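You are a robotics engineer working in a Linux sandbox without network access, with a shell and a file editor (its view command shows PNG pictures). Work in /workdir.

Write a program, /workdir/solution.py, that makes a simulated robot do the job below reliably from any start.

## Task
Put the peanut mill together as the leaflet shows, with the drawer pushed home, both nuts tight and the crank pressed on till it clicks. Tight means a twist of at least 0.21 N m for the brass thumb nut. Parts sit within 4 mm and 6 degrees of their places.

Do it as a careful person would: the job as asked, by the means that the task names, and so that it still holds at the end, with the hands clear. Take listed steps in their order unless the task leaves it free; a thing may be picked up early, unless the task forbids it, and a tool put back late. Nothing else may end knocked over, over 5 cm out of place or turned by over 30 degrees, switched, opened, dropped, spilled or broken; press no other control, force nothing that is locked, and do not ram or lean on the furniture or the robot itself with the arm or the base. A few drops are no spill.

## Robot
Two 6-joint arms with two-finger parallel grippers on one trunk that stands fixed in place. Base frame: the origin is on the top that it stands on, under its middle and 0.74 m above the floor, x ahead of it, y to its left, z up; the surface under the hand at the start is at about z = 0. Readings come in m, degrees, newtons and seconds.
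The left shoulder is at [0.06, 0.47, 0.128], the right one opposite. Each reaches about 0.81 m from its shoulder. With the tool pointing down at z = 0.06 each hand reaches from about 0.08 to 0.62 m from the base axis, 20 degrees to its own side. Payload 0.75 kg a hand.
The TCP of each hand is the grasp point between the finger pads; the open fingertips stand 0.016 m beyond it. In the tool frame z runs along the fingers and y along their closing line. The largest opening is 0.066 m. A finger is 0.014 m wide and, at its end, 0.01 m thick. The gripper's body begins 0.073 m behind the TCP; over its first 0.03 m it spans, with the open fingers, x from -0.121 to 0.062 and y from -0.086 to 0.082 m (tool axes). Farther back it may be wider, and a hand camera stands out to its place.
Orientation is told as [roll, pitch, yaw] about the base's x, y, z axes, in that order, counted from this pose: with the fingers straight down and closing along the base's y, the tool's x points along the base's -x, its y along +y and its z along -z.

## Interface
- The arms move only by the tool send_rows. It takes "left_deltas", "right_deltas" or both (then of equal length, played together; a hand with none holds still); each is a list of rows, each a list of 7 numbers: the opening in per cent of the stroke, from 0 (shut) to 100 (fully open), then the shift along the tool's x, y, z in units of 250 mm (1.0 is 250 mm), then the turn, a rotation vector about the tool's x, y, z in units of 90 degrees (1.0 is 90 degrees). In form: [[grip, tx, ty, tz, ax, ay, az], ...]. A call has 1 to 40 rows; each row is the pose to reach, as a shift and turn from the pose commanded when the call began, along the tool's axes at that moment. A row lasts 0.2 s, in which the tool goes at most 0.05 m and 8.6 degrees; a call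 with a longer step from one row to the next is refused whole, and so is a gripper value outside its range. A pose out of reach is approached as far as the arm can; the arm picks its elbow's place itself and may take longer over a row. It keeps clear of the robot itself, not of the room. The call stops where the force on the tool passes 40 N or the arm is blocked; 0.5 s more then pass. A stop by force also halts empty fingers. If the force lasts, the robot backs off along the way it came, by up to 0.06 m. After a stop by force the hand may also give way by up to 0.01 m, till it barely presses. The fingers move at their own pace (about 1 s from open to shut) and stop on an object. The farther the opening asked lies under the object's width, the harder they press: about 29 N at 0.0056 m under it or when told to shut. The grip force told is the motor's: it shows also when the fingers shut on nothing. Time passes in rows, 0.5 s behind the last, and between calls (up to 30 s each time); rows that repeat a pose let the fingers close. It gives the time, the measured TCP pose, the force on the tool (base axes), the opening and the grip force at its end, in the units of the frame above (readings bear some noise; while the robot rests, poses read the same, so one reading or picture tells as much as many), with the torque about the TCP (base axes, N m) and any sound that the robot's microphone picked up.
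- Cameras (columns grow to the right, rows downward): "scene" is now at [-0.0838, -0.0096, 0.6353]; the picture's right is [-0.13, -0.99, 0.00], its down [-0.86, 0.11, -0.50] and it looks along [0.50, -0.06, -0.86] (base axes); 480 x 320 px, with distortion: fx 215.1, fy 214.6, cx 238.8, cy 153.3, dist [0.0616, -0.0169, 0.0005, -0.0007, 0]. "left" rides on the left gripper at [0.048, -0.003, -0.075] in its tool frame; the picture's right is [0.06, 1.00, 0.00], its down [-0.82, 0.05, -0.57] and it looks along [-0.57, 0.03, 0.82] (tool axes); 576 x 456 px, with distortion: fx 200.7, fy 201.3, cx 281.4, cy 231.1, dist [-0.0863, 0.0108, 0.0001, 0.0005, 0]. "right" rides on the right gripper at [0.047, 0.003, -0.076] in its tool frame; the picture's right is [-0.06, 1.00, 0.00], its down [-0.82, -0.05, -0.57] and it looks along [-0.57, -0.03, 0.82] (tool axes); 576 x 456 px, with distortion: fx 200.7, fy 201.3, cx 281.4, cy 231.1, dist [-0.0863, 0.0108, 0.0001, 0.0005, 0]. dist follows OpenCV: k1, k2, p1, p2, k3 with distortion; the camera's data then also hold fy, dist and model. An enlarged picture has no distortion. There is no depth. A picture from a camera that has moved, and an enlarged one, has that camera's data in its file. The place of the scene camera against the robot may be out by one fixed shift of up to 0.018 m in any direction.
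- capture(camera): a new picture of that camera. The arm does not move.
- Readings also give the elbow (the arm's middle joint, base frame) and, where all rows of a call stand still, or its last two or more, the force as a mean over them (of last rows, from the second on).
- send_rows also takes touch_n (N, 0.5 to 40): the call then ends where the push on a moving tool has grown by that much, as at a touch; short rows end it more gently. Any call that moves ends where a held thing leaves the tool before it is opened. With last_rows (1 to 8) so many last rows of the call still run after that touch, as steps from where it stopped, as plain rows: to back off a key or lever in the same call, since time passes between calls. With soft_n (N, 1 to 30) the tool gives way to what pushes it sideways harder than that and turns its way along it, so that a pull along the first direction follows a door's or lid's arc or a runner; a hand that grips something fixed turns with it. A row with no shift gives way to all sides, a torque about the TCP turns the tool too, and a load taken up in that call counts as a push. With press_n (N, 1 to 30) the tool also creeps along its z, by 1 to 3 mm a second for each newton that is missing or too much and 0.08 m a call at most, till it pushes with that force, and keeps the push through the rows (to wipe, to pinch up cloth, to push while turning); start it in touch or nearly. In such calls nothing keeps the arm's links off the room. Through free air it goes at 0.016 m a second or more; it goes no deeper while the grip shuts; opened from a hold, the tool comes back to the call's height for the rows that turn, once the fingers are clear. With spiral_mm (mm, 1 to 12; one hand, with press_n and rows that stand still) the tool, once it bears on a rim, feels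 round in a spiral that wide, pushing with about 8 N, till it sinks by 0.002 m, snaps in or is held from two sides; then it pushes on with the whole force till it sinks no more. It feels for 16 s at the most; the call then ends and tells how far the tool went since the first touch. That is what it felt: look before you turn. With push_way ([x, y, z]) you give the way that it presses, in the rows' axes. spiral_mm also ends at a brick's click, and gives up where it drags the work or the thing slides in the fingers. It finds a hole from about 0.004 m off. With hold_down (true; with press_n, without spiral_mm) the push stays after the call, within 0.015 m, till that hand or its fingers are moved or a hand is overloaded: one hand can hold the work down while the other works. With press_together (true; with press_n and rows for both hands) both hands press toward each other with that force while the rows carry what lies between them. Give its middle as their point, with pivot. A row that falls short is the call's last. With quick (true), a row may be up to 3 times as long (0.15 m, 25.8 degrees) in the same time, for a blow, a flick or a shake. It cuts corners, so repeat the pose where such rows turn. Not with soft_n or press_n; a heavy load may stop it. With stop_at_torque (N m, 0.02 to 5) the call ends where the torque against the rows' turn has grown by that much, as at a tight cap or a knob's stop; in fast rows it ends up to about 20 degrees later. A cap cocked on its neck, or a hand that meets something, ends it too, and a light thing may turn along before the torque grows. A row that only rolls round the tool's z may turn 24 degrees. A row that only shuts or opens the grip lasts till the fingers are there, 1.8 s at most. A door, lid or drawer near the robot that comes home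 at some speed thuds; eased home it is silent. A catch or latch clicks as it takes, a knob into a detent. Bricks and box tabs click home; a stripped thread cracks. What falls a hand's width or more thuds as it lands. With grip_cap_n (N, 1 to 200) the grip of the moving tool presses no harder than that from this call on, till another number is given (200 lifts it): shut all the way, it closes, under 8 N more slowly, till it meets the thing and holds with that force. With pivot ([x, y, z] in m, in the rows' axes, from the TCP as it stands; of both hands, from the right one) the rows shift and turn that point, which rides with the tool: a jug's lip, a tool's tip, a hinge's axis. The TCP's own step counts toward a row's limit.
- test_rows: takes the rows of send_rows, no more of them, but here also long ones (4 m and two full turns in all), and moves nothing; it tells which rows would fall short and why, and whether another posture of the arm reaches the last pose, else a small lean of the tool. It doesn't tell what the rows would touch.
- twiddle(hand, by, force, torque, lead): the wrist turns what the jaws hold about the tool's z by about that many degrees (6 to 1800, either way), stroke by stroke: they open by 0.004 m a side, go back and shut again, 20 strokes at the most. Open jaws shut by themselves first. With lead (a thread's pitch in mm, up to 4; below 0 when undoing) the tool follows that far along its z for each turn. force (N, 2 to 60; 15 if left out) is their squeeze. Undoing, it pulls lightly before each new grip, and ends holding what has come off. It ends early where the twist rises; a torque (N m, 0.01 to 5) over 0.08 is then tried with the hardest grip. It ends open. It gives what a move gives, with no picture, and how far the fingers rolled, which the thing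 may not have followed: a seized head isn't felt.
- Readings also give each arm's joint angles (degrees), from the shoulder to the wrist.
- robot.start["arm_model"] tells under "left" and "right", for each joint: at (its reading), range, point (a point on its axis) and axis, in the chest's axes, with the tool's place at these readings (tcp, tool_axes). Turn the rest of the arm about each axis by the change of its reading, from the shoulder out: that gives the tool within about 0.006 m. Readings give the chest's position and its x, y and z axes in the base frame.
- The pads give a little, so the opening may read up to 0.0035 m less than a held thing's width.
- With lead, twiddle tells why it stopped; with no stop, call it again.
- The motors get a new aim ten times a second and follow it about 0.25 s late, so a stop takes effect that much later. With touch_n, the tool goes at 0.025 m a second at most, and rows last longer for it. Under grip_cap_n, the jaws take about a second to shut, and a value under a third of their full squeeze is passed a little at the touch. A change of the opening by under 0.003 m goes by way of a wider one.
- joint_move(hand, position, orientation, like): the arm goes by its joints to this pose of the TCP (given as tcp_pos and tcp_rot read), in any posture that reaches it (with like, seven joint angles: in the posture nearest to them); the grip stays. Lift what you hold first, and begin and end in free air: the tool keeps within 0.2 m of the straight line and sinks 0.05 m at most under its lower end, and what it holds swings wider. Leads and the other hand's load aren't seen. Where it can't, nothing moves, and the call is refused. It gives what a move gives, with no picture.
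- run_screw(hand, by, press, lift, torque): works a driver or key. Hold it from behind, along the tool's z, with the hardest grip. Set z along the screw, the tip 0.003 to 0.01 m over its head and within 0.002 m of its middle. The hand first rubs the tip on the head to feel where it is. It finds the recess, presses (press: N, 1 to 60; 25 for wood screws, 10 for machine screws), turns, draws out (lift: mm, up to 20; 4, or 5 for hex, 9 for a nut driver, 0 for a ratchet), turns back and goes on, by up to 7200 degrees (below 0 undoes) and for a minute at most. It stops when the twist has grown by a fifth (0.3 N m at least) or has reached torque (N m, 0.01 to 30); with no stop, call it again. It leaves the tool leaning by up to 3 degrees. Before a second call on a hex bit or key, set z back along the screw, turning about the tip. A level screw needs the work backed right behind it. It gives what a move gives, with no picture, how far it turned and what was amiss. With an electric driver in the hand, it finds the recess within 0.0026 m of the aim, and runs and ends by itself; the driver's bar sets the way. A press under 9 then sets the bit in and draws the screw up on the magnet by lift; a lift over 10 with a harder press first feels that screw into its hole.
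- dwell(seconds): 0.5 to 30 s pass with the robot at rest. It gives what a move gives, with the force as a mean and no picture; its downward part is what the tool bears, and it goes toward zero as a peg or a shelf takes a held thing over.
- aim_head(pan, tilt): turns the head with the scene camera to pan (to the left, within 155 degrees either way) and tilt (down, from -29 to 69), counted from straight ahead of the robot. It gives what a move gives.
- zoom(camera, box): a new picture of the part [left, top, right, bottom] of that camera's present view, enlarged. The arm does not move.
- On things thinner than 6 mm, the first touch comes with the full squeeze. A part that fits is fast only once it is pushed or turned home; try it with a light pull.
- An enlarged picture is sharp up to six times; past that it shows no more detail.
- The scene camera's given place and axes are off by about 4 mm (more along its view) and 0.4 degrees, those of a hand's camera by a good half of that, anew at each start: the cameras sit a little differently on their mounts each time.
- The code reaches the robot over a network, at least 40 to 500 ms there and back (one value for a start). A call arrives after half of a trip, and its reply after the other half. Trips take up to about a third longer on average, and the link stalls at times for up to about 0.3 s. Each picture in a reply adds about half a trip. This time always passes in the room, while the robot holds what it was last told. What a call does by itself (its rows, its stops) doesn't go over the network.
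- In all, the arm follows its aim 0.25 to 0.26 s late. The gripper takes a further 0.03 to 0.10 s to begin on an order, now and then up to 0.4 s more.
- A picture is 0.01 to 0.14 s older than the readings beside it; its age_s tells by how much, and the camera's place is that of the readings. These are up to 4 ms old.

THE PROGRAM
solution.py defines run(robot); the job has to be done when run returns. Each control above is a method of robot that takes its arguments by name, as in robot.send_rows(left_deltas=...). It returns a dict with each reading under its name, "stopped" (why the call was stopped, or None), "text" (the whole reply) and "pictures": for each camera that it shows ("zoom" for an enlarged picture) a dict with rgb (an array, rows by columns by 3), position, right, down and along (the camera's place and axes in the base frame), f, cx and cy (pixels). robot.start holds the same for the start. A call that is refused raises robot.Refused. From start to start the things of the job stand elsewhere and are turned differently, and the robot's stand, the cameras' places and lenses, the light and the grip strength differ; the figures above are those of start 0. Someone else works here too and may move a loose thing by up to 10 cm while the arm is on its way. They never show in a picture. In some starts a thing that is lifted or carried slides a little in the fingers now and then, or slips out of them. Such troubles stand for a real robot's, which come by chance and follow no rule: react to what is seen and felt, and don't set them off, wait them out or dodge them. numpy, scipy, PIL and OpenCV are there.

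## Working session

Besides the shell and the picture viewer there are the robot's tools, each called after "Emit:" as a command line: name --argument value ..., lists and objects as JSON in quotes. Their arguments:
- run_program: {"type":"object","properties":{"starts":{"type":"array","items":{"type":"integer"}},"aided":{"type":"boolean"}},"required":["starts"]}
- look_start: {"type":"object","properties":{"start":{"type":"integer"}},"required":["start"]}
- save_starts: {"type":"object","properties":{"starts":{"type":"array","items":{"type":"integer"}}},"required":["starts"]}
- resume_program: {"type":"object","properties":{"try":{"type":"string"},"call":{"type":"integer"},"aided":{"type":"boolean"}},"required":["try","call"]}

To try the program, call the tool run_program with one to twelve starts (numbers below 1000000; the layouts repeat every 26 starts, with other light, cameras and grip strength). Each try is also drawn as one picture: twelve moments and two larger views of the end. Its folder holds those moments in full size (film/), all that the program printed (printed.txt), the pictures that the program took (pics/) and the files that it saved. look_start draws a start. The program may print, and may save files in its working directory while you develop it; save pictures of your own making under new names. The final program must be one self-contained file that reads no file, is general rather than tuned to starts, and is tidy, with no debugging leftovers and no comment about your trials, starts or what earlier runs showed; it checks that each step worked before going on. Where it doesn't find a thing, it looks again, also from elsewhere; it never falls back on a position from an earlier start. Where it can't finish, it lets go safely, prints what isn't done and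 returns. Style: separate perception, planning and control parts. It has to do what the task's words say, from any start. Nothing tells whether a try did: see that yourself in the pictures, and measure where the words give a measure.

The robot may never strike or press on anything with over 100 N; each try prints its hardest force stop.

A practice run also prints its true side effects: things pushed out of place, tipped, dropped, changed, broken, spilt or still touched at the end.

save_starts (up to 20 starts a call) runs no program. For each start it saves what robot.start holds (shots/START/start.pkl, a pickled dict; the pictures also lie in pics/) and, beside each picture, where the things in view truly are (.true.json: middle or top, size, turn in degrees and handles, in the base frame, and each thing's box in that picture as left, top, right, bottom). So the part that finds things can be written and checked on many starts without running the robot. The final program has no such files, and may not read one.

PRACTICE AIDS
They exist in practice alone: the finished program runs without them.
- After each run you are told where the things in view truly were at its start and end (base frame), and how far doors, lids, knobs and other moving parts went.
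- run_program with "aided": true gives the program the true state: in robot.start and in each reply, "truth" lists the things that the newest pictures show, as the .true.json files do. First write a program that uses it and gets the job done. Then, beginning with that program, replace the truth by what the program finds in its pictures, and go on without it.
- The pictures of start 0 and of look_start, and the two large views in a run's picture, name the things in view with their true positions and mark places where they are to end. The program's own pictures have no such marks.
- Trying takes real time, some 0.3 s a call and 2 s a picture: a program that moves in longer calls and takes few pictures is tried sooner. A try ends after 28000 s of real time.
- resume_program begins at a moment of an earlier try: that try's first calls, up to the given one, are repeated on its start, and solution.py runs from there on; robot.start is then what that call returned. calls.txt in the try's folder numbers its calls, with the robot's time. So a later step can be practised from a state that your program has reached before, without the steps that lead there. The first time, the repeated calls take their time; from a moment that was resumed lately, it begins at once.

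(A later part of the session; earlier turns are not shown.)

```bash
cd /workdir/dev; cat edges.py search.py
```

```text
# ----------------------------------------------------------------------------
# Perception: fitting the outlines of known shapes to pictures
# ----------------------------------------------------------------------------
PIXEL_ORIGIN = -0.5
EDGE_STEP = 0.08
EDGE_NOISE = 2.5


class View:
    """A picture with its camera; `pose` takes camera axes (right, down, along) to the working frame."""

    def __init__(self, picture, camera=None):
        self.rgb = np.asarray(picture["rgb"])[:, :, :3]
        self.camera = camera
        axes = np.c_[picture["right"], picture["down"], picture["along"]]
        self.pose = Pose(picture["position"], Rotation.from_matrix(axes).as_matrix())
        self.f = vec(picture["f"], picture.get("fy", picture["f"]))
        self.centre = vec(picture["cx"], picture["cy"])
        self.dist = np.array(picture.get("dist", np.zeros(5)), float)
        self.size = vec(self.rgb.shape[1], self.rgb.shape[0])
        self._blurred = {}

    def tones(self, sigma):
        """The blurred logarithm of the colours, in which edges do not depend on the light."""
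        sigma = round(sigma, 1)
        if sigma not in self._blurred:
            smooth = cv2.GaussianBlur(self.rgb.astype(np.float32), (0, 0), sigma)
            self._blurred[sigma] = np.log(smooth + TONE_FLOOR)
        return self._blurred[sigma]

    @cached_property
    def masks(self):
        return colour_masks(self.tones(1.0))

    def has_colour(self, uv, materials):
        """How well the picture has the materials' colours at these places."""
        column, row = np.moveaxis(np.clip(np.round(uv), 0, self.size - 1).astype(int), -1, 0)
        return self.masks[materials, row, column]

    def project(self, points):
        c = (np.asarray(points) - self.pose.p) @ self.pose.R
        xy = c[..., :2] / np.maximum(c[..., 2:], 1e-3)
        if self.dist.any():
            k1, k2, p1, p2 = self.dist[:4]
            x, y = xy[..., 0], xy[..., 1]
            r2 = np.minimum(x * x + y * y, 6.0)
            gain = 1 + k1 * r2 + k2 * r2 * r2
            xy = np.stack([x * gain + 2 * p1 * x * y + p2 * (r2 + 2 * x * x),
                           y * gain + p1 * (r2 + 2 * y * y) + 2 * p2 * x * y], -1)
        return xy * self.f + self.centre + PIXEL_ORIGIN

    def rays(self, uv):
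        K = np.array([[self.f[0], 0, self.centre[0]], [0, self.f[1], self.centre[1]], [0, 0, 1]])
        points = (np.asarray(uv, float) - PIXEL_ORIGIN).reshape(-1, 1, 2)
        xy = cv2.undistortPoints(points, K, self.dist).reshape(-1, 2)
        return unit(np.c_[xy, np.ones(len(xy))] @ self.pose.R.T)

    def shows(self, points, margin=3):
        uv = self.project(points)
        ahead = (np.asarray(points) - self.pose.p) @ self.pose.R[:, 2] > 0.015
        return ahead & np.all((uv > margin) & (uv < self.size - 1 - margin), -1)

    def sample(self, uv, sigma):
        shape = uv.shape[:-1]
        flat = uv.reshape(-1, 2).astype(np.float32)
        padded = np.zeros((-(-len(flat) // 1024) * 1024, 2), np.float32)
        padded[:len(flat)] = flat
        values = cv2.remap(self.tones(sigma), padded.reshape(-1, 1024, 2), None, cv2.INTER_LINEAR,
                           borderMode=cv2.BORDER_REPLICATE)
        return values.reshape(-1, 3)[:len(flat)].reshape(*shape, 3)


class Outline:
    """The edges of a thing that a view should show, each with the change of tone expected across it."""

    def __init__(self, view, thing, others=()):
        eye = view.pose.p
        pixel = max(np.linalg.norm(thing.pose.p - eye), 0.06) / view.f[0]
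        spacing = np.clip(2.5 * MM / pixel, 2.5, 6.0)
        pieces = [piece for solid in thing.solids for piece in solid.outline(
            thing.pose.inv()(eye), lambda length: int(np.clip(length / (pixel * spacing), 3, 90)))]
        local = np.concatenate([p for p, _ in pieces])
        tangents = np.concatenate([t for _, t in pieces])
        self.index = np.flatnonzero(view.shows(thing.pose(local)))
        local, tangents = local[self.index], tangents[self.index]
        points, along = thing.pose(local), tangents @ thing.pose.R.T
        sight = points - eye
        distance = np.linalg.norm(sight, axis=1)
        across = np.cross(unit(sight), along)
        broad = np.linalg.norm(across, axis=1) > 0.2
        across = unit(across) * (distance * 1.0 / view.f[0])[:, None]
        things = [thing, *others]
        depth_a, surface_a, material_a = cast(eye, unit(sight + across), things)
        depth_b, surface_b, material_b = cast(eye, unit(sight - across), things)
        near, far = np.minimum(depth_a, depth_b) - distance, np.maximum(depth_a, depth_b) - distance
        keep = (broad & (surface_a != surface_b) & (far > -2.5 * MM) & (np.abs(near) < 20 * MM)
                & (material_a != FINGER) & (material_b != FINGER))
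        material_a, material_b = material_a[keep], material_b[keep]
        self.view, self.index = view, self.index[keep]
        self.local, self.tangents = local[keep], tangents[keep]
        self.across = across[keep] @ thing.pose.R
        self.change = CONTRAST[material_a, material_b]
        self.signed = np.linalg.norm(self.change, axis=1) > 0
        self.weight = np.where(material_a == material_b, 0.4, 1.0)

    def __len__(self):
        return len(self.local)

    def in_picture(self, pose):
        """Pixel places and unit normals of the edge points for the thing at `pose`."""
        uv = self.view.project(pose(self.local))
        along = unit(self.view.project(pose(self.local + 1e-4 * self.tangents)) - uv)
        normal = np.c_[-along[:, 1], along[:, 0]]
        side = self.view.project(pose(self.local + self.across)) - uv
        return uv, normal * np.sign(np.sum(normal * side, 1))[:, None]

    def strength(self, step):
        """How well steps of tone (points, ..., 3) look like these edges."""
        extra = (slice(None),) + (None,) * (step.ndim - 2)
        size = np.linalg.norm(step, axis=-1)
        match = np.sum(step * self.change[extra], -1)
        return np.where(self.signed[extra], np.maximum(match, 0), size)

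    def peaks(self, pose, reach, stride):
        """All edges that cross the normals within reach: the offsets (pixels) and strengths, zero between them."""
        uv, normal = self.in_picture(pose)
        sigma = max(0.8, stride)
        offsets = np.arange(-reach - 2 * stride, reach + 2.01 * stride, stride)
        along = np.c_[-normal[:, 1], normal[:, 0]] * 1.5
        places = uv[:, None] + normal[:, None] * offsets[None, :, None]
        levels = np.exp(sum(self.view.sample(places + k * along[:, None], sigma) for k in (-1, 0, 1)) / 3)
        slope = (levels[:, 2:] - levels[:, :-2]) / (2 * stride) * max(sigma, 1.2) * 2.5
        steep = np.linalg.norm(slope, axis=2)
        left, middle, right = steep[:, :-2], steep[:, 1:-1], steep[:, 2:]
        value = self.strength(slope / levels[:, 1:-1])[:, 1:-1] * (middle >= left) * (middle >= right)
        bend = np.minimum(left - 2 * middle + right, -1e-6)
        return offsets[2:-2] + stride * np.clip(0.5 * (left - right) / bend, -0.5, 0.5), value

    def search(self, pose, reach):
        """The offset along each normal to the likeliest edge within reach, and its strength."""
        offsets, value = self.peaks(pose, reach, max(0.5, reach / 14))
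        merit = value / (value + EDGE_STEP) * np.exp(-0.5 * (offsets / (0.8 * reach)) ** 2)
        pick = (np.arange(len(self)), merit.argmax(1))
        return offsets[pick], value[pick]

    def jacobian(self, pose):
        """Change of the points' pixel places along their normals for each of the six nudges of the pose."""
        points, (uv, normal) = pose(self.local), self.in_picture(pose)
        shift = np.stack([np.sum((self.view.project(points + 1e-5 * axis) - uv) * normal, 1) for axis in np.eye(3)], 1)
        return np.c_[shift, np.cross(points - pose.p, shift)] / 1e-5


class Fit:
    """A fitted pose, the share of its edges that the pictures confirm, and its covariance."""

    def __init__(self, pose, support, count, covariance):
        self.pose, self.support, self.count, self.covariance = pose, support, count, covariance


def certainty(value):
    return value ** 2 / (value ** 2 + EDGE_STEP ** 2)


def fit_pose(view, thing, prior, others, reaches, start=None):
    """Refine a thing's pose against the view; `prior` is the 6 x 6 covariance about thing.pose."""
    pose = thing.pose if start is None else start
    stiffness = np.linalg.inv(prior)
    for reach in reaches:
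        outline = Outline(view, thing.at(pose), others)
        if len(outline) < 3:
            return Fit(pose, 0.0, 0, prior)
        offsets, value = outline.search(pose, reach)
        J, weights = outline.jacobian(pose), outline.weight * certainty(value)
        step, drift = np.zeros(6), pose.minus(thing.pose)
        damping = stiffness * max(0, (reach / 3) ** 2 - 1)
        for scale in (1.0, 0.6, 0.4, 0.3, 0.25, 0.25):
            width = max(reach * scale, 0.6)
            w = weights / (1 + ((offsets - J @ step) / width) ** 2) ** 2 / EDGE_NOISE ** 2
            information = (J.T * w) @ J + stiffness
            step = np.linalg.solve(information + damping, J.T @ (w * offsets) - stiffness @ drift)
        pose = pose.nudged(step)
    support = np.sum(weights * (np.abs(offsets - J @ step) < 1.3)) / np.sum(outline.weight)
    return Fit(pose, support, len(outline), np.linalg.inv(information))


def spread(shift, lean, spin):
    """A pose covariance from deviations in mm (one or three) and degrees (about level axes and z)."""
    return np.diag(np.r_[np.ones(3) * shift * MM, np.radians([lean, lean, spin])] ** 2)


def edge_scores(outline, pose, steps, blur, limit=160):
    """How well the picture shows the outline for each of the nudges `steps` of `pose`."""
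    view = outline.view
    some = np.unique(np.linspace(0, len(outline) - 1, limit).astype(int))
    turns = Rotation.from_rotvec(steps[:, 3:]).as_matrix()
    origins = pose.p + steps[:, :3]
    arms, across = outline.local[some] @ pose.R.T, outline.across[some] @ pose.R.T
    points = np.einsum("kij,nj->nki", turns, arms) + origins
    uv = view.project(points)
    normal = unit(view.project(points + np.einsum("kij,nj->nki", turns, across)) - uv) * blur * 1.3
    step = view.sample(uv + normal, blur) - view.sample(uv - normal, blur)
    size = np.where(outline.signed[some, None], np.maximum(np.einsum("nkc,nc->nk", step, outline.change[some]), 0),
                    0.7 * np.linalg.norm(step, axis=2))
    return outline.weight[some] @ (size / (size + 2 * EDGE_STEP)) / outline.weight[some].sum()


def narrow_down(score, J, prior, pixels, middle):
    """The nudges that score best: drawn widely at first, then ever closer to the best ones so far."""
    random = np.random.default_rng(0)
    metric, stiffness = J.T @ J / len(J), np.linalg.inv(prior)
    best, count = np.zeros((1, 6)), 1500
    while pixels > 1.0 or len(best) == 1:
        root = np.linalg.cholesky(np.linalg.inv(metric * 4 / pixels ** 2 + stiffness / 1.5))
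        steps = np.r_[best, np.resize(best, (count, 6)) + random.standard_normal((count, 6)) @ root.T]
        scores = score(steps, pixels) - 0.002 * np.sum((steps - middle) @ stiffness * (steps - middle), 1)
        best, count, pixels = steps[np.argsort(-scores)[:40]], 800, 0.65 * pixels
    return best


def better_alignment(view, thing, prior, others, pose, reach=12, stride=0.5):
    """The pose near by at which the most points of the outline lie on some edge."""
    outline = Outline(view, thing.at(pose), others)
    if len(outline) < 8:
        return pose
    merit = (certainty(outline.peaks(pose, reach, stride)[1]) * outline.weight[:, None]).astype(np.float32)
    some = np.unique(np.linspace(0, len(outline) - 1, 400).astype(int))
    merit, J = np.pad(merit[some], ((0, 0), (8, 8))), outline.jacobian(pose)[some]

    def score(steps, pixels):
        width = max(0.9, pixels / 5) / stride
        soft = np.max([np.roll(merit, k, 1) * np.exp(-0.5 * (k / width) ** 2) for k in range(-7, 8)], 0)
        column = np.clip(np.round((J @ steps.T + reach) / stride).astype(int) + 8, 0, merit.shape[1] - 1)
        return np.take_along_axis(soft, column, 1).sum(0) / outline.weight[some].sum()

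    return pose.nudged(narrow_down(score, J, prior, 7.0, thing.pose.minus(pose))[0])


def hunt_pose(view, thing, prior, others):
    """Like fit_pose, for a pose that may be far out."""
    outline, start = Outline(view, thing, others), thing.pose
    if len(outline) < 8:
        return Fit(start, 0.0, 0, prior)
    J = outline.jacobian(start)
    pixels = np.sqrt(np.trace(J.T @ J @ prior) / len(J))
    starts = [start]
    if pixels > 4:
        steps = narrow_down(lambda steps, width: edge_scores(outline, start, steps, float(np.clip(width / 6, 1.5, 9))),
                            J, prior, 4 * pixels, 0.0)
        starts.append(fit_pose(view, thing, prior, others, (7, 4), start.nudged(steps[0])).pose)
    starts += [better_alignment(view, thing, prior, others, pose) for pose in starts]
    fits = [fit_pose(view, thing, prior, others, (4, 2), pose) for pose in starts]
    return fit_pose(view, thing, prior, others, (2, 2), max(fits, key=lambda fit: fit.support).pose)
# ----------------------------------------------------------------------------
# Perception: searching the table for a part
# ----------------------------------------------------------------------------
GRID, TILE = 3 * MM, 30
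ON_THE_TABLE, ASKEW = spread((5, 5, 7), 0.5, 5), spread(7, 12, 8)


def best_first(rated_things):
    return sorted(rated_things, key=lambda pair: -pair[0])


def level_steps(ticks):
    grid = np.stack(np.meshgrid(ticks, ticks, indexing="ij"), -1).reshape(-1, 2)
    return np.pad(grid, ((0, 0), (0, 4)))


def visible_surface(view, thing, others=(), side=12):
    """Points of the thing that the view shows, and their materials."""
    uv = view.project(thing.cloud(15 * MM))
    ticks = [np.linspace(a, b, side + 2)[1:-1] for a, b in zip(uv.min(0), uv.max(0))]
    rays = view.rays(np.stack(np.meshgrid(*ticks), -1).reshape(-1, 2))
    depth, _, material = cast(view.pose.p, rays, [thing])
    seen = depth < cast(view.pose.p, rays, others)[0]
    return view.pose.p + rays[seen] * depth[seen, None], material[seen]


def likeness(view, thing, steps, blur):
    """How well the picture has the colours and the edges of the thing, for each of its level shifts."""
    points, materials = visible_surface(view, thing)
    scores = np.zeros(len(steps))
    if len(points) >= 8:
        colour = view.has_colour(view.project(points + steps[:, None, :3]), materials).mean(1)
        likely = colour > 0.25
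        outline = Outline(view, thing) if likely.any() else ()
        if len(outline) >= 6:
            scores[likely] = colour[likely] * edge_scores(outline, thing.pose, steps[likely], blur, limit=70)
    return scores


def likely_places(view, thing, area, count):
    """The best scores and places of the thing as it is shifted from the origin all over the area (two corners)."""
    low, high = area
    tiles = np.ceil((high - low) / (GRID * TILE)).astype(int)
    steps = level_steps((np.arange(TILE) - (TILE - 1) / 2) * GRID)
    scores = np.zeros(tiles * TILE, np.float32)
    for i, j in np.ndindex(*tiles):
        middle = np.r_[low + (vec(i, j) + 0.5) * GRID * TILE, 0]
        tile = likeness(view, thing.at(thing.pose.shifted(middle)), steps, 1.5)
        scores[i * TILE:(i + 1) * TILE, j * TILE:(j + 1) * TILE] = tile.reshape(TILE, TILE)
    peaks = np.argwhere((scores == cv2.dilate(scores, np.ones((7, 7)))) & (scores > 0.03))
    return best_first((scores[tuple(peak)], thing.at(thing.pose.shifted(np.r_[low + (peak + 0.5) * GRID, 0])))
                      for peak in peaks if np.all(low + peak * GRID < high))[:count]


def best_turn(view, shape, spot, least_yaw):
    """The part's likeliest pose within half a turn, with its round mark at the spot."""
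    steps, best = level_steps(np.arange(-2, 3) * 2.5 * MM), (-1.0, None)
    for yaw in least_yaw + np.arange(0, 180, 7.5):
        pose = upright(spot, yaw) * Pose(-shape.mark_at)
        scores = likeness(view, Thing(shape.solids, pose), steps, 2.0)
        if scores.max() > best[0]:
            best = scores.max(), pose.nudged(steps[scores.argmax()])
    return best[1]


def colour_match(view, thing, others):
    points, materials = visible_surface(view, thing, others, side=26)
    return float(view.has_colour(view.project(points), materials).mean()) if len(points) else 0.0


def is_covered(thing, others):
    """Whether one of the others rises above the thing's origin or above its middle."""
    around = unit(level_steps(vec(-8, 0, 8) * MM)[:, :3] - EZ)
    return any(np.any(cast(point + EZ, around, others)[0] < 1) for point in (thing.pose.p, thing.middle))


def rated(view, thing, fit, others):
    return fit.support * colour_match(view, thing.at(fit.pose), others), thing.at(fit.pose)


def standing_candidates(view, shape, area, others):
    """Rough merits and places of a part that stands upright within the area, the best first."""
    poses = []
    for _, mark in likely_places(view, Thing(shape.mark, Pose(shape.stands_at * EZ)), area, 4 if shape.period else 8):
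        poses += [best_turn(view, shape, mark.pose.p, yaw - 90) for yaw in range(0, shape.period, 180)] or [mark.pose]
    return best_first(rated(view, thing, fit_pose(view, thing, ON_THE_TABLE, others, (5, 3, 2)), others)
                      for thing in (Thing(shape.solids, pose) for pose in poses))


def search_standing(view, shape, area, others):
    """Merits and places of a part that stands upright within the area, the best first."""
    return best_first(rated(view, thing, hunt_pose(view, thing, ON_THE_TABLE, others), others)
                      for merit, thing in standing_candidates(view, shape, area, others)[:3] if merit > 0.2)


def resting(solids, R):
    """The solids in that attitude, with their middle over the origin and their lowest point at its height."""
    thing = Thing(solids, Pose(R=R))
    return thing.at(Pose(-np.r_[thing.middle[:2], thing.cloud(5 * MM)[:, 2].min()], R))


def fallen_candidates(view, shape, area, others):
    """Rough merits and places of a part that stands, leans or lies within the area."""
    lying = []
    for tilt, step in shape.falls_to:
        for yaw in range(0, 360, step):
            pose = resting(shape.solids, about(EZ, yaw) @ about(EY, tilt)).pose.shifted(shape.stands_at * EZ)
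            lying += likely_places(view, Thing(shape.solids, pose), area, 4)
    return standing_candidates(view, shape, area, others) + [
        (rated(view, thing, fit_pose(view, thing, ASKEW, others, (5, 3, 2)), others)[0], thing)
        for _, thing in best_first(lying)[:50]]
```

```bash
cd /workdir/dev; cat geo.py mat.py solids.py shapes.py
```

```text
# ----------------------------------------------------------------------------
# Geometry
# ----------------------------------------------------------------------------
MM = 0.001
EX, EY, EZ = np.eye(3)
TOOL_DOWN = np.diag([-1.0, 1.0, -1.0])


def vec(*values):
    return np.array(values, float)


def unit(v):
    return v / (np.linalg.norm(v, axis=-1, keepdims=True) + 1e-12)


def rot(rotvec):
    return cv2.Rodrigues(np.array(rotvec, float))[0]


def rotvec_of(R):
    sine, cosine = vec(R[2, 1] - R[1, 2], R[0, 2] - R[2, 0], R[1, 0] - R[0, 1]) / 2, (np.trace(R) - 1) / 2
    if cosine < -0.9:
        return Rotation.from_matrix(R).as_rotvec()
    size = np.linalg.norm(sine) + 1e-15
    return sine * np.arctan2(size, cosine) / size


def about(axis, degrees):
    return rot(np.asarray(axis, float) * np.radians(degrees))


def rot_between(a, b):
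    """The smallest rotation that takes direction a to direction b."""
    axis = np.cross(a, b)
    return rot(unit(axis) * np.arctan2(np.linalg.norm(axis), a @ b))


def wrap(degrees, period=360.0):
    return (degrees + period / 2) % period - period / 2


class Pose:
    """A rigid frame: rotation matrix R and origin p."""

    def __init__(self, p=(0, 0, 0), R=None):
        self.p = np.array(p, float)
        self.R = np.eye(3) if R is None else np.array(R, float)

    def __mul__(self, other):
        return Pose(self.p + self.R @ other.p, self.R @ other.R)

    def __call__(self, points):
        return np.asarray(points, float) @ self.R.T + self.p

    def inv(self):
        return Pose(-self.R.T @ self.p, self.R.T)

    def shifted(self, offset):
        return Pose(self.p + offset, self.R)

    def nudged(self, step):
        """Shift by step[:3] and turn about the own origin by step[3:], both in the outer axes."""
        return Pose(self.p + step[:3], rot(step[3:]) @ self.R)

    def minus(self, other):
        """The step by which `other` has to be nudged to become this pose."""
        return np.concatenate([self.p - other.p, rotvec_of(self.R @ other.R.T)])

    @property
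    def yaw(self):
        return np.degrees(np.arctan2(self.R[1, 0], self.R[0, 0]))

    @property
    def lean(self):
        return np.degrees(np.arccos(np.clip(self.R[2, 2], -1, 1)))


def apart(a, b):
    """How far two poses are apart (m), a turn counting by its effect at 40 mm."""
    return np.linalg.norm(a.minus(b) * vec(1, 1, 1, 0.04, 0.04, 0.04))


def upright(p, yaw=0.0):
    return Pose(p, about(EZ, yaw))
# ----------------------------------------------------------------------------
# Perception: materials
# ----------------------------------------------------------------------------
TONE_FLOOR = 18.0
UNKNOWN, FINGER, GROUND, IRON, WALNUT, BEECH, BRASS, RED, STEEL, CHROME = range(10)

# The ground is a tray or the table. Shiny and unknown materials have no colour of their own.
COLOURS = {GROUND: [(185, 180, 160), (160, 120, 75)], IRON: [(55, 55, 56)], WALNUT: [(140, 85, 48)],
           BEECH: [(150, 110, 70)], BRASS: [(170, 130, 35)], RED: [(175, 50, 42)], STEEL: [(150, 150, 146)]}


def contrast_table():
    """For each pair of materials the direction in which the tone changes between them, or zeros."""
    table = np.zeros((10, 10, 3))
    tones = {material: np.log(np.array(colours) + TONE_FLOOR) for material, colours in COLOURS.items()}
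    for a in tones:
        for b in tones:
            changes = tones[a] - tones[b]
            if IRON not in (a, b):
                changes -= changes.mean(1, keepdims=True)
            way = unit(unit(changes).sum(0))
            if np.all(changes @ way > 0.25):
                table[a, b] = way
    return table


CONTRAST = contrast_table()


def colour_masks(tones):
    """Where a picture of the table (logarithms of red, green, blue) has the colour of each material.

    The table's wood, which is the warmest of the large areas, tells the colour cast and the brightness.
    """
    warm, yellow, light = tones[..., 0] - tones[..., 1], tones[..., 1] - tones[..., 2], tones.mean(-1)
    low, high = np.percentile(warm + yellow, (60, 90))
    bare = (warm + yellow >= low) & (warm + yellow <= high)
    warm, yellow = warm + 0.23 - np.median(warm[bare]), yellow + 0.345 - np.median(yellow[bare])
    grey = (np.abs(warm - 0.03) < 0.12) & (np.abs(yellow - 0.07) < 0.14)
    wood = (warm > 0.13) & (warm < 0.5) & (yellow > 0.18) & (yellow < 0.58)
    table, tray = np.median(light[bare]), np.percentile(light, 92)
    masks = np.ones((10, *light.shape), np.float32)
    masks[IRON] = grey & (light < table - 0.12)
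    masks[STEEL] = grey & (light > table - 0.3) & ((light < tray - 0.1) | (yellow < 0.08))
    masks[CHROME] = 0.4 * ((warm < 0.45) & (yellow < 0.5) & (light > table - 0.4) & (light < tray - 0.08)) * (1 + 1.5 * grey)
    masks[WALNUT] = masks[BEECH] = wood
    masks[BRASS] = (yellow > 0.5) & (warm < 0.5)
    masks[RED] = (warm > 0.55) & (yellow < 0.3)
    return masks
# ----------------------------------------------------------------------------
# Perception: solids that can be ray-cast and outlined
# ----------------------------------------------------------------------------
class Block:
    """A convex solid given by its corners (mm)."""

    def __init__(self, corners, material, lines=()):
        self.corners = np.array(corners, float) * MM
        self.material = material
        self.lines = [(self.corners[a], self.corners[b]) for a, b in lines]
        self.planes = np.unique(np.round(ConvexHull(self.corners).equations, 7), axis=0)

    def hit(self, origin, rays):
        """Distance along each ray to the surface (inf for a miss), and the face that is met."""
        slope = rays @ self.planes[:, :3].T
        height = self.planes[:, :3] @ origin + self.planes[:, 3]
        t = -height / np.where(np.abs(slope) < 1e-12, 1e-12, slope)
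        entries = np.where(slope < 0, t, -np.inf)
        enter, leave = entries.max(1), np.where(slope >= 0, t, np.inf).min(1)
        return np.where((enter < leave) & (enter > 0), enter, np.inf), entries.argmax(1)

    def outline(self, eye, count):
        """Points on the edges, with their tangents."""
        for a, b in self.lines:
            n = count(np.linalg.norm(b - a))
            yield a + np.outer((np.arange(n) + 0.5) / n, b - a), np.tile(unit(b - a), (n, 1))

    def cloud(self, spacing):
        """Points on the faces of the solid's bounding box."""
        low, high = self.corners.min(0), self.corners.max(0)
        ticks = [np.linspace(a, b, int((b - a) / spacing) + 2) for a, b in zip(low, high)]
        grid = np.stack(np.meshgrid(*ticks), -1).reshape(-1, 3)
        return grid[np.any((grid == low) | (grid == high), 1)]

    def distance(self, points):
        """A lower bound of each point's distance from the solid, negative inside it."""
        return (points @ self.planes[:, :3].T + self.planes[:, 3]).max(1)


def box(x, y, z, material, tracked=True):
    corners = [(a, b, c) for a in x for b in y for c in z]
    lines = [(i, i | bit) for i in range(8) for bit in (1, 2, 4) if not i & bit]
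    return Block(corners, material, lines if tracked else ())


class Lathe:
    """A solid of revolution given by a profile of (radius, height) pairs (mm)."""

    def __init__(self, profile, material, at=(0, 0, 0), axes=None, rims=None, sides=None):
        self.profile = np.array(profile, float) * MM
        self.material = material
        self.frame = Pose(vec(*at) * MM, axes)
        self.rims = range(len(profile)) if rims is None else rims
        self.sides = range(len(profile) - 1) if sides is None else sides

    def hit(self, origin, rays):
        o, d = self.frame.inv()(origin), rays @ self.frame.R
        best, face = np.full(len(d), np.inf), np.zeros(len(d), int)
        dz = np.where(np.abs(d[:, 2]) < 1e-9, 1e-9, d[:, 2])
        flat, inward, offset = d[:, 0] ** 2 + d[:, 1] ** 2, d[:, :2] @ o[:2], o[:2] @ o[:2]
        for k, ((r0, z0), (r1, z1)) in enumerate(zip(self.profile[:-1], self.profile[1:])):
            if abs(z1 - z0) < 1e-7:
                t = (z0 - o[2]) / dz
                r2 = offset + 2 * t * inward + t * t * flat
                roots = [(t, (r2 >= min(r0, r1) ** 2) & (r2 <= max(r0, r1) ** 2))]
            else:
                slope = (r1 - r0) / (z1 - z0)
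                r_eye = r0 + slope * (o[2] - z0)
                a = flat - (slope * dz) ** 2 + 1e-14
                b = inward - r_eye * slope * dz
                disc = b * b - a * (offset - r_eye ** 2)
                roots = []
                for sign in (-1, 1):
                    t = (-b + sign * np.sqrt(np.abs(disc))) / a
                    z = o[2] + t * dz
                    roots.append((t, (disc >= 0) & (z >= min(z0, z1)) & (z <= max(z0, z1))))
            for t, valid in roots:
                nearer = valid & (t > 0) & (t < best)
                best[nearer], face[nearer] = t[nearer], k
        return best, face

    def outline(self, eye, count):
        for r, z in self.profile[list(self.rims)]:
            if r > 1e-4:
                n = count(2 * np.pi * r)
                angle = (np.arange(n) + 0.5) * 2 * np.pi / n
                c, s = np.cos(angle), np.sin(angle)
                yield self.frame(np.c_[r * c, r * s, np.full(n, z)]), np.c_[-s, c, 0 * s] @ self.frame.R.T
        e = self.frame.inv()(eye)
        for k in self.sides:
            (r0, z0), (r1, z1) = self.profile[k:k + 2]
            if abs(z1 - z0) < 1.5 * MM:
                continue
            cosine = (r0 + (r1 - r0) / (z1 - z0) * (e[2] - z0)) / (np.hypot(*e[:2]) + 1e-9)
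            if abs(cosine) < 0.98:
                for sign in (-1, 1):
                    angle = np.arctan2(e[1], e[0]) + sign * np.arccos(cosine)
                    out = vec(np.cos(angle), np.sin(angle), 0)
                    a, b = self.frame(out * r0 + EZ * z0), self.frame(out * r1 + EZ * z1)
                    n = count(np.linalg.norm(b - a))
                    yield a + np.outer((np.arange(n) + 0.5) / n, b - a), np.tile(unit(b - a), (n, 1))

    def cloud(self, spacing):
        circles = []
        for a, b in zip(self.profile[:-1], self.profile[1:]):
            for r, z in np.linspace(a, b, int(np.linalg.norm(b - a) / spacing) + 2):
                angle = np.linspace(0, 2 * np.pi, int(2 * np.pi * r / spacing) + 4, endpoint=False)
                circles.append(np.c_[r * np.cos(angle), r * np.sin(angle), np.full(len(angle), z)])
        return self.frame(np.concatenate(circles))


class Thing:
    """Solids at a pose."""

    def __init__(self, solids, pose):
        self.solids, self.pose = solids, pose

    def at(self, pose):
        return Thing(self.solids, pose)

    def cloud(self, spacing):
        return self.pose(np.concatenate([solid.cloud(spacing) for solid in self.solids]))

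    @cached_property
    def middle(self):
        points = self.cloud(20 * MM)
        return (points.min(0) + points.max(0)) / 2


def cast(eye, rays, things):
    """For each ray the distance to the first surface, that surface's number and its material."""
    depth, surface = np.full(len(rays), np.inf), np.full(len(rays), -1)
    material = np.full(len(rays), GROUND)
    number = 0
    for thing in things:
        origin, local = thing.pose.inv()(eye), rays @ thing.pose.R
        for solid in thing.solids:
            t, face = solid.hit(origin, local)
            nearer = t < depth
            depth[nearer], surface[nearer] = t[nearer], number + face[nearer]
            material[nearer] = solid.material
            number += 100
    return depth, surface, material
# ----------------------------------------------------------------------------
# Perception: the shapes of the mill's parts (mm)
# ----------------------------------------------------------------------------
# The mill's frame lies on the table under the centre pin; the drawer goes in along +x.
STUD_Y = 82.0
BODY = [box((-89.4, 69.2), (-109.4, 109.4), (2, 13.3), IRON),
        box((-55, 56.9), (-98, 98), (60.8, 73.8), WALNUT),
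        Lathe([(34, 74.2), (34, 81.1), (28.8, 81.1), (28.8, 74.2)], IRON),
        Lathe([(4, 74), (4, 123), (2, 125.2), (0, 125.2)], CHROME, rims=(1,), sides=(0,))]
for side in (-1, 1):
    BODY += [box((-54.1, 54.3), (side * 42, side * 96), (13.3, 60.8), WALNUT),
             Lathe([(9.85, 74.2), (9.85, 96), (0, 96)], IRON, (0, side * STUD_Y, 0)),
             Lathe([(4, 96), (4, 108), (3, 110), (0, 110)], CHROME, (0, side * STUD_Y, 0), rims=(1, 2), sides=(0,))]

# A part's frame lies in the middle of its underside; the drawer's lies at the back of its front board.
ALONG_MINUS_X = np.array([[0, 0, -1], [0, 1, 0], [1, 0, 0]])
DRAWER = [box((-7.6, 0), (-47, 47), (0, 45), BEECH),
          box((0, 97), (36.6, 40), (0, 39.7), BEECH), box((0, 97), (-40, -36.6), (0, 39.7), BEECH),
          box((93.6, 97), (-40, 40), (0, 39.7), BEECH), box((0, 97), (-39, 39), (0, 3), BEECH, tracked=False),
          box((0, 3.4), (-39, 39), (0, 39.7), BEECH, tracked=False),
          Lathe([(4.7, 0), (4.7, 10.7), (9.6, 14.5), (9.6, 23), (8.1, 24.5), (0, 24.5)], BRASS, (-7.6, 0, 26.2),
                ALONG_MINUS_X, rims=(2, 3))]
RING = [Lathe([(28, 0), (28, 22), (19.4, 22), (19.4, 0), (28, 0)], IRON, rims=(0, 1, 2), sides=(0,))]
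SPINDLE = [Lathe([(0, 0), (17.3, 0), (17.3, 4), (9, 26), (9, 102), (6, 102), (6, 116.5), (4.5, 118), (0, 118)],
                 CHROME, rims=(1, 4, 6), sides=(2, 3, 5))]
HOPPER = [box((-28, 28), (-95, 95), (0, 4), STEEL),
          Lathe([(23.1, 4), (45, 44.8), (45, 54.8), (42, 54.8), (42, 44.8), (20.2, 4.1), (0, 4.1)], STEEL,
                rims=(2, 3, 5), sides=(0, 1))]
HOPPER += [Lathe([(4.9, 4), (4.9, 4.1), (0, 4.1)], UNKNOWN, (0, side * 82, 0), rims=(1,), sides=())
           for side in (-1, 1)]
COVER = [Lathe([(10, 0), (41, 0), (41, 6), (47, 6), (47, 10), (15, 10), (15, 26), (10, 26), (10, 0)], RED,
               rims=(3, 4, 5, 6, 7), sides=(3, 5))]
NUT = [Lathe([(4.5, 0), (9, 0), (9, 6.3), (13.6, 6.3), (13.6, 18), (4.5, 18), (4.5, 0)], BRASS,
             rims=(0, 1, 3, 4, 5), sides=(1, 3))]
CRANK = [Lathe([(0, 0), (12.9, 0), (12.9, 19.3), (11.9, 20.3), (0, 20.3)], IRON, rims=(1, 2), sides=(1,)),
         box((-7.4, 7.4), (-77.5, 0), (13.8, 19.5), IRON),
         Lathe([(5.7, 19.5), (7.3, 28.8), (13, 42), (12.7, 49), (10, 53), (0, 54)], WALNUT, (0, -70.2, 0),
               rims=(2, 3, 4), sides=(0, 1, 2))]


@dataclass
class Shape:
    """A part's solids and what a search needs: a round mark on it, and the turn after which it looks the same."""
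    solids: list
    mark: list
    mark_at: np.ndarray
    period: int
    stands_at: float = 4 * MM
    falls_to: tuple = ()


COLLAR_MARK = [BODY[2], box((-50, 50), (-50, 50), (60.8, 73.8), WALNUT, tracked=False)]
KNOB_MARK = [Lathe([(0, 18), (8, 18), (9.5, 23), (9.5, 29), (8, 34), (0, 35)], BRASS, rims=(2, 3), sides=())]
SHAPES = {"body": Shape(BODY, COLLAR_MARK, vec(0, 0, 0), 360, 0.0),
          "drawer": Shape(DRAWER, KNOB_MARK, vec(-26 * MM, 0, 0), 360),
          "ring": Shape(RING, RING, vec(0, 0, 0), 0, falls_to=((22, 45),)),
          "spindle": Shape(SPINDLE, SPINDLE, vec(0, 0, 0), 0, falls_to=((92, 10),)),
          "hopper": Shape(HOPPER, HOPPER[1:2], vec(0, 0, 0), 180),
          "near nut": Shape(NUT, NUT, vec(0, 0, 0), 0, falls_to=((90, 24), (180, 360))),
          "far nut": Shape(NUT, NUT, vec(0, 0, 0), 0, falls_to=((90, 24), (180, 360))),
          "cover": Shape(COVER, COVER, vec(0, 0, 0), 0, falls_to=((25, 45),)),
          "crank": Shape(CRANK, CRANK[:1], vec(0, 0, 0), 360)}


def fingertips(gap):
    """The outlines of a hand's fingers as its own camera sees them, in the tool's frame."""
    corners = [(-1.75, 0.3, 16.8), (7.9, 0.3, 16.8), (-1.75, 3.6, 16.8), (7.9, 3.6, 16.8),
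               (-11.1, 2.3, -15), (14.8, 2.3, -15), (-11.1, 15.5, -15), (14.8, 15.5, -15)]
    return [Block([(x, side * (gap / MM / 2 + y), z) for x, y, z in corners], IRON, [(0, 1), (0, 4), (3, 7)])
            for side in (-1, 1)]


def gripper(gap):
    """The room that a hand takes up, in the tool's frame; the two fingers come first."""
    slices = [((-3, 9), (-0.3, 4.6), 17.5), ((-13, 16.5), (1.3, 17), -15), ((-28, 28), (4, 30), -48),
              ((-21, 21), (6, 30), -70)]
    fingers = [Block([(x, side * (gap / MM / 2 + y), z) for xs, ys, z in slices for x in xs for y in ys], FINGER)
               for side in (-1, 1)]
    return fingers + HAND_BODY


HAND_BODY = [box((-21, 21), (-86, 86), (-100, -70), FINGER), box((21, 58), (-22, 22), (-105, -66), FINGER),
             box((-45, -21), (-25, 25), (-130, -80), FINGER), box((-121, -45), (-28, 28), (-135, -86), FINGER),
             box((-35, 35), (-35, 35), (-220, -100), FINGER)]

# The robot's fixed parts: the camera's pole at the origin and the foot of an arm under its shoulder.
POLE = [Lathe([(48, 0), (48, 43), (44, 45), (44, 57), (32, 60), (32, 102), (20, 104), (20, 300)], FINGER)]
ARM_FOOT = [Lathe([(115, 0), (115, 15), (70, 20), (70, 85), (55, 90), (55, 170)], FINGER)]

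# The rough shapes of a hand and of a foot that the robot itself keeps apart.
HAND_GUARD = [box((-24, 21), (-55, 55), (-110, -36), FINGER)]
FOOT_GUARD = [Lathe([(115, 0), (115, 114), (52, 114), (52, 170)], FINGER)]
```

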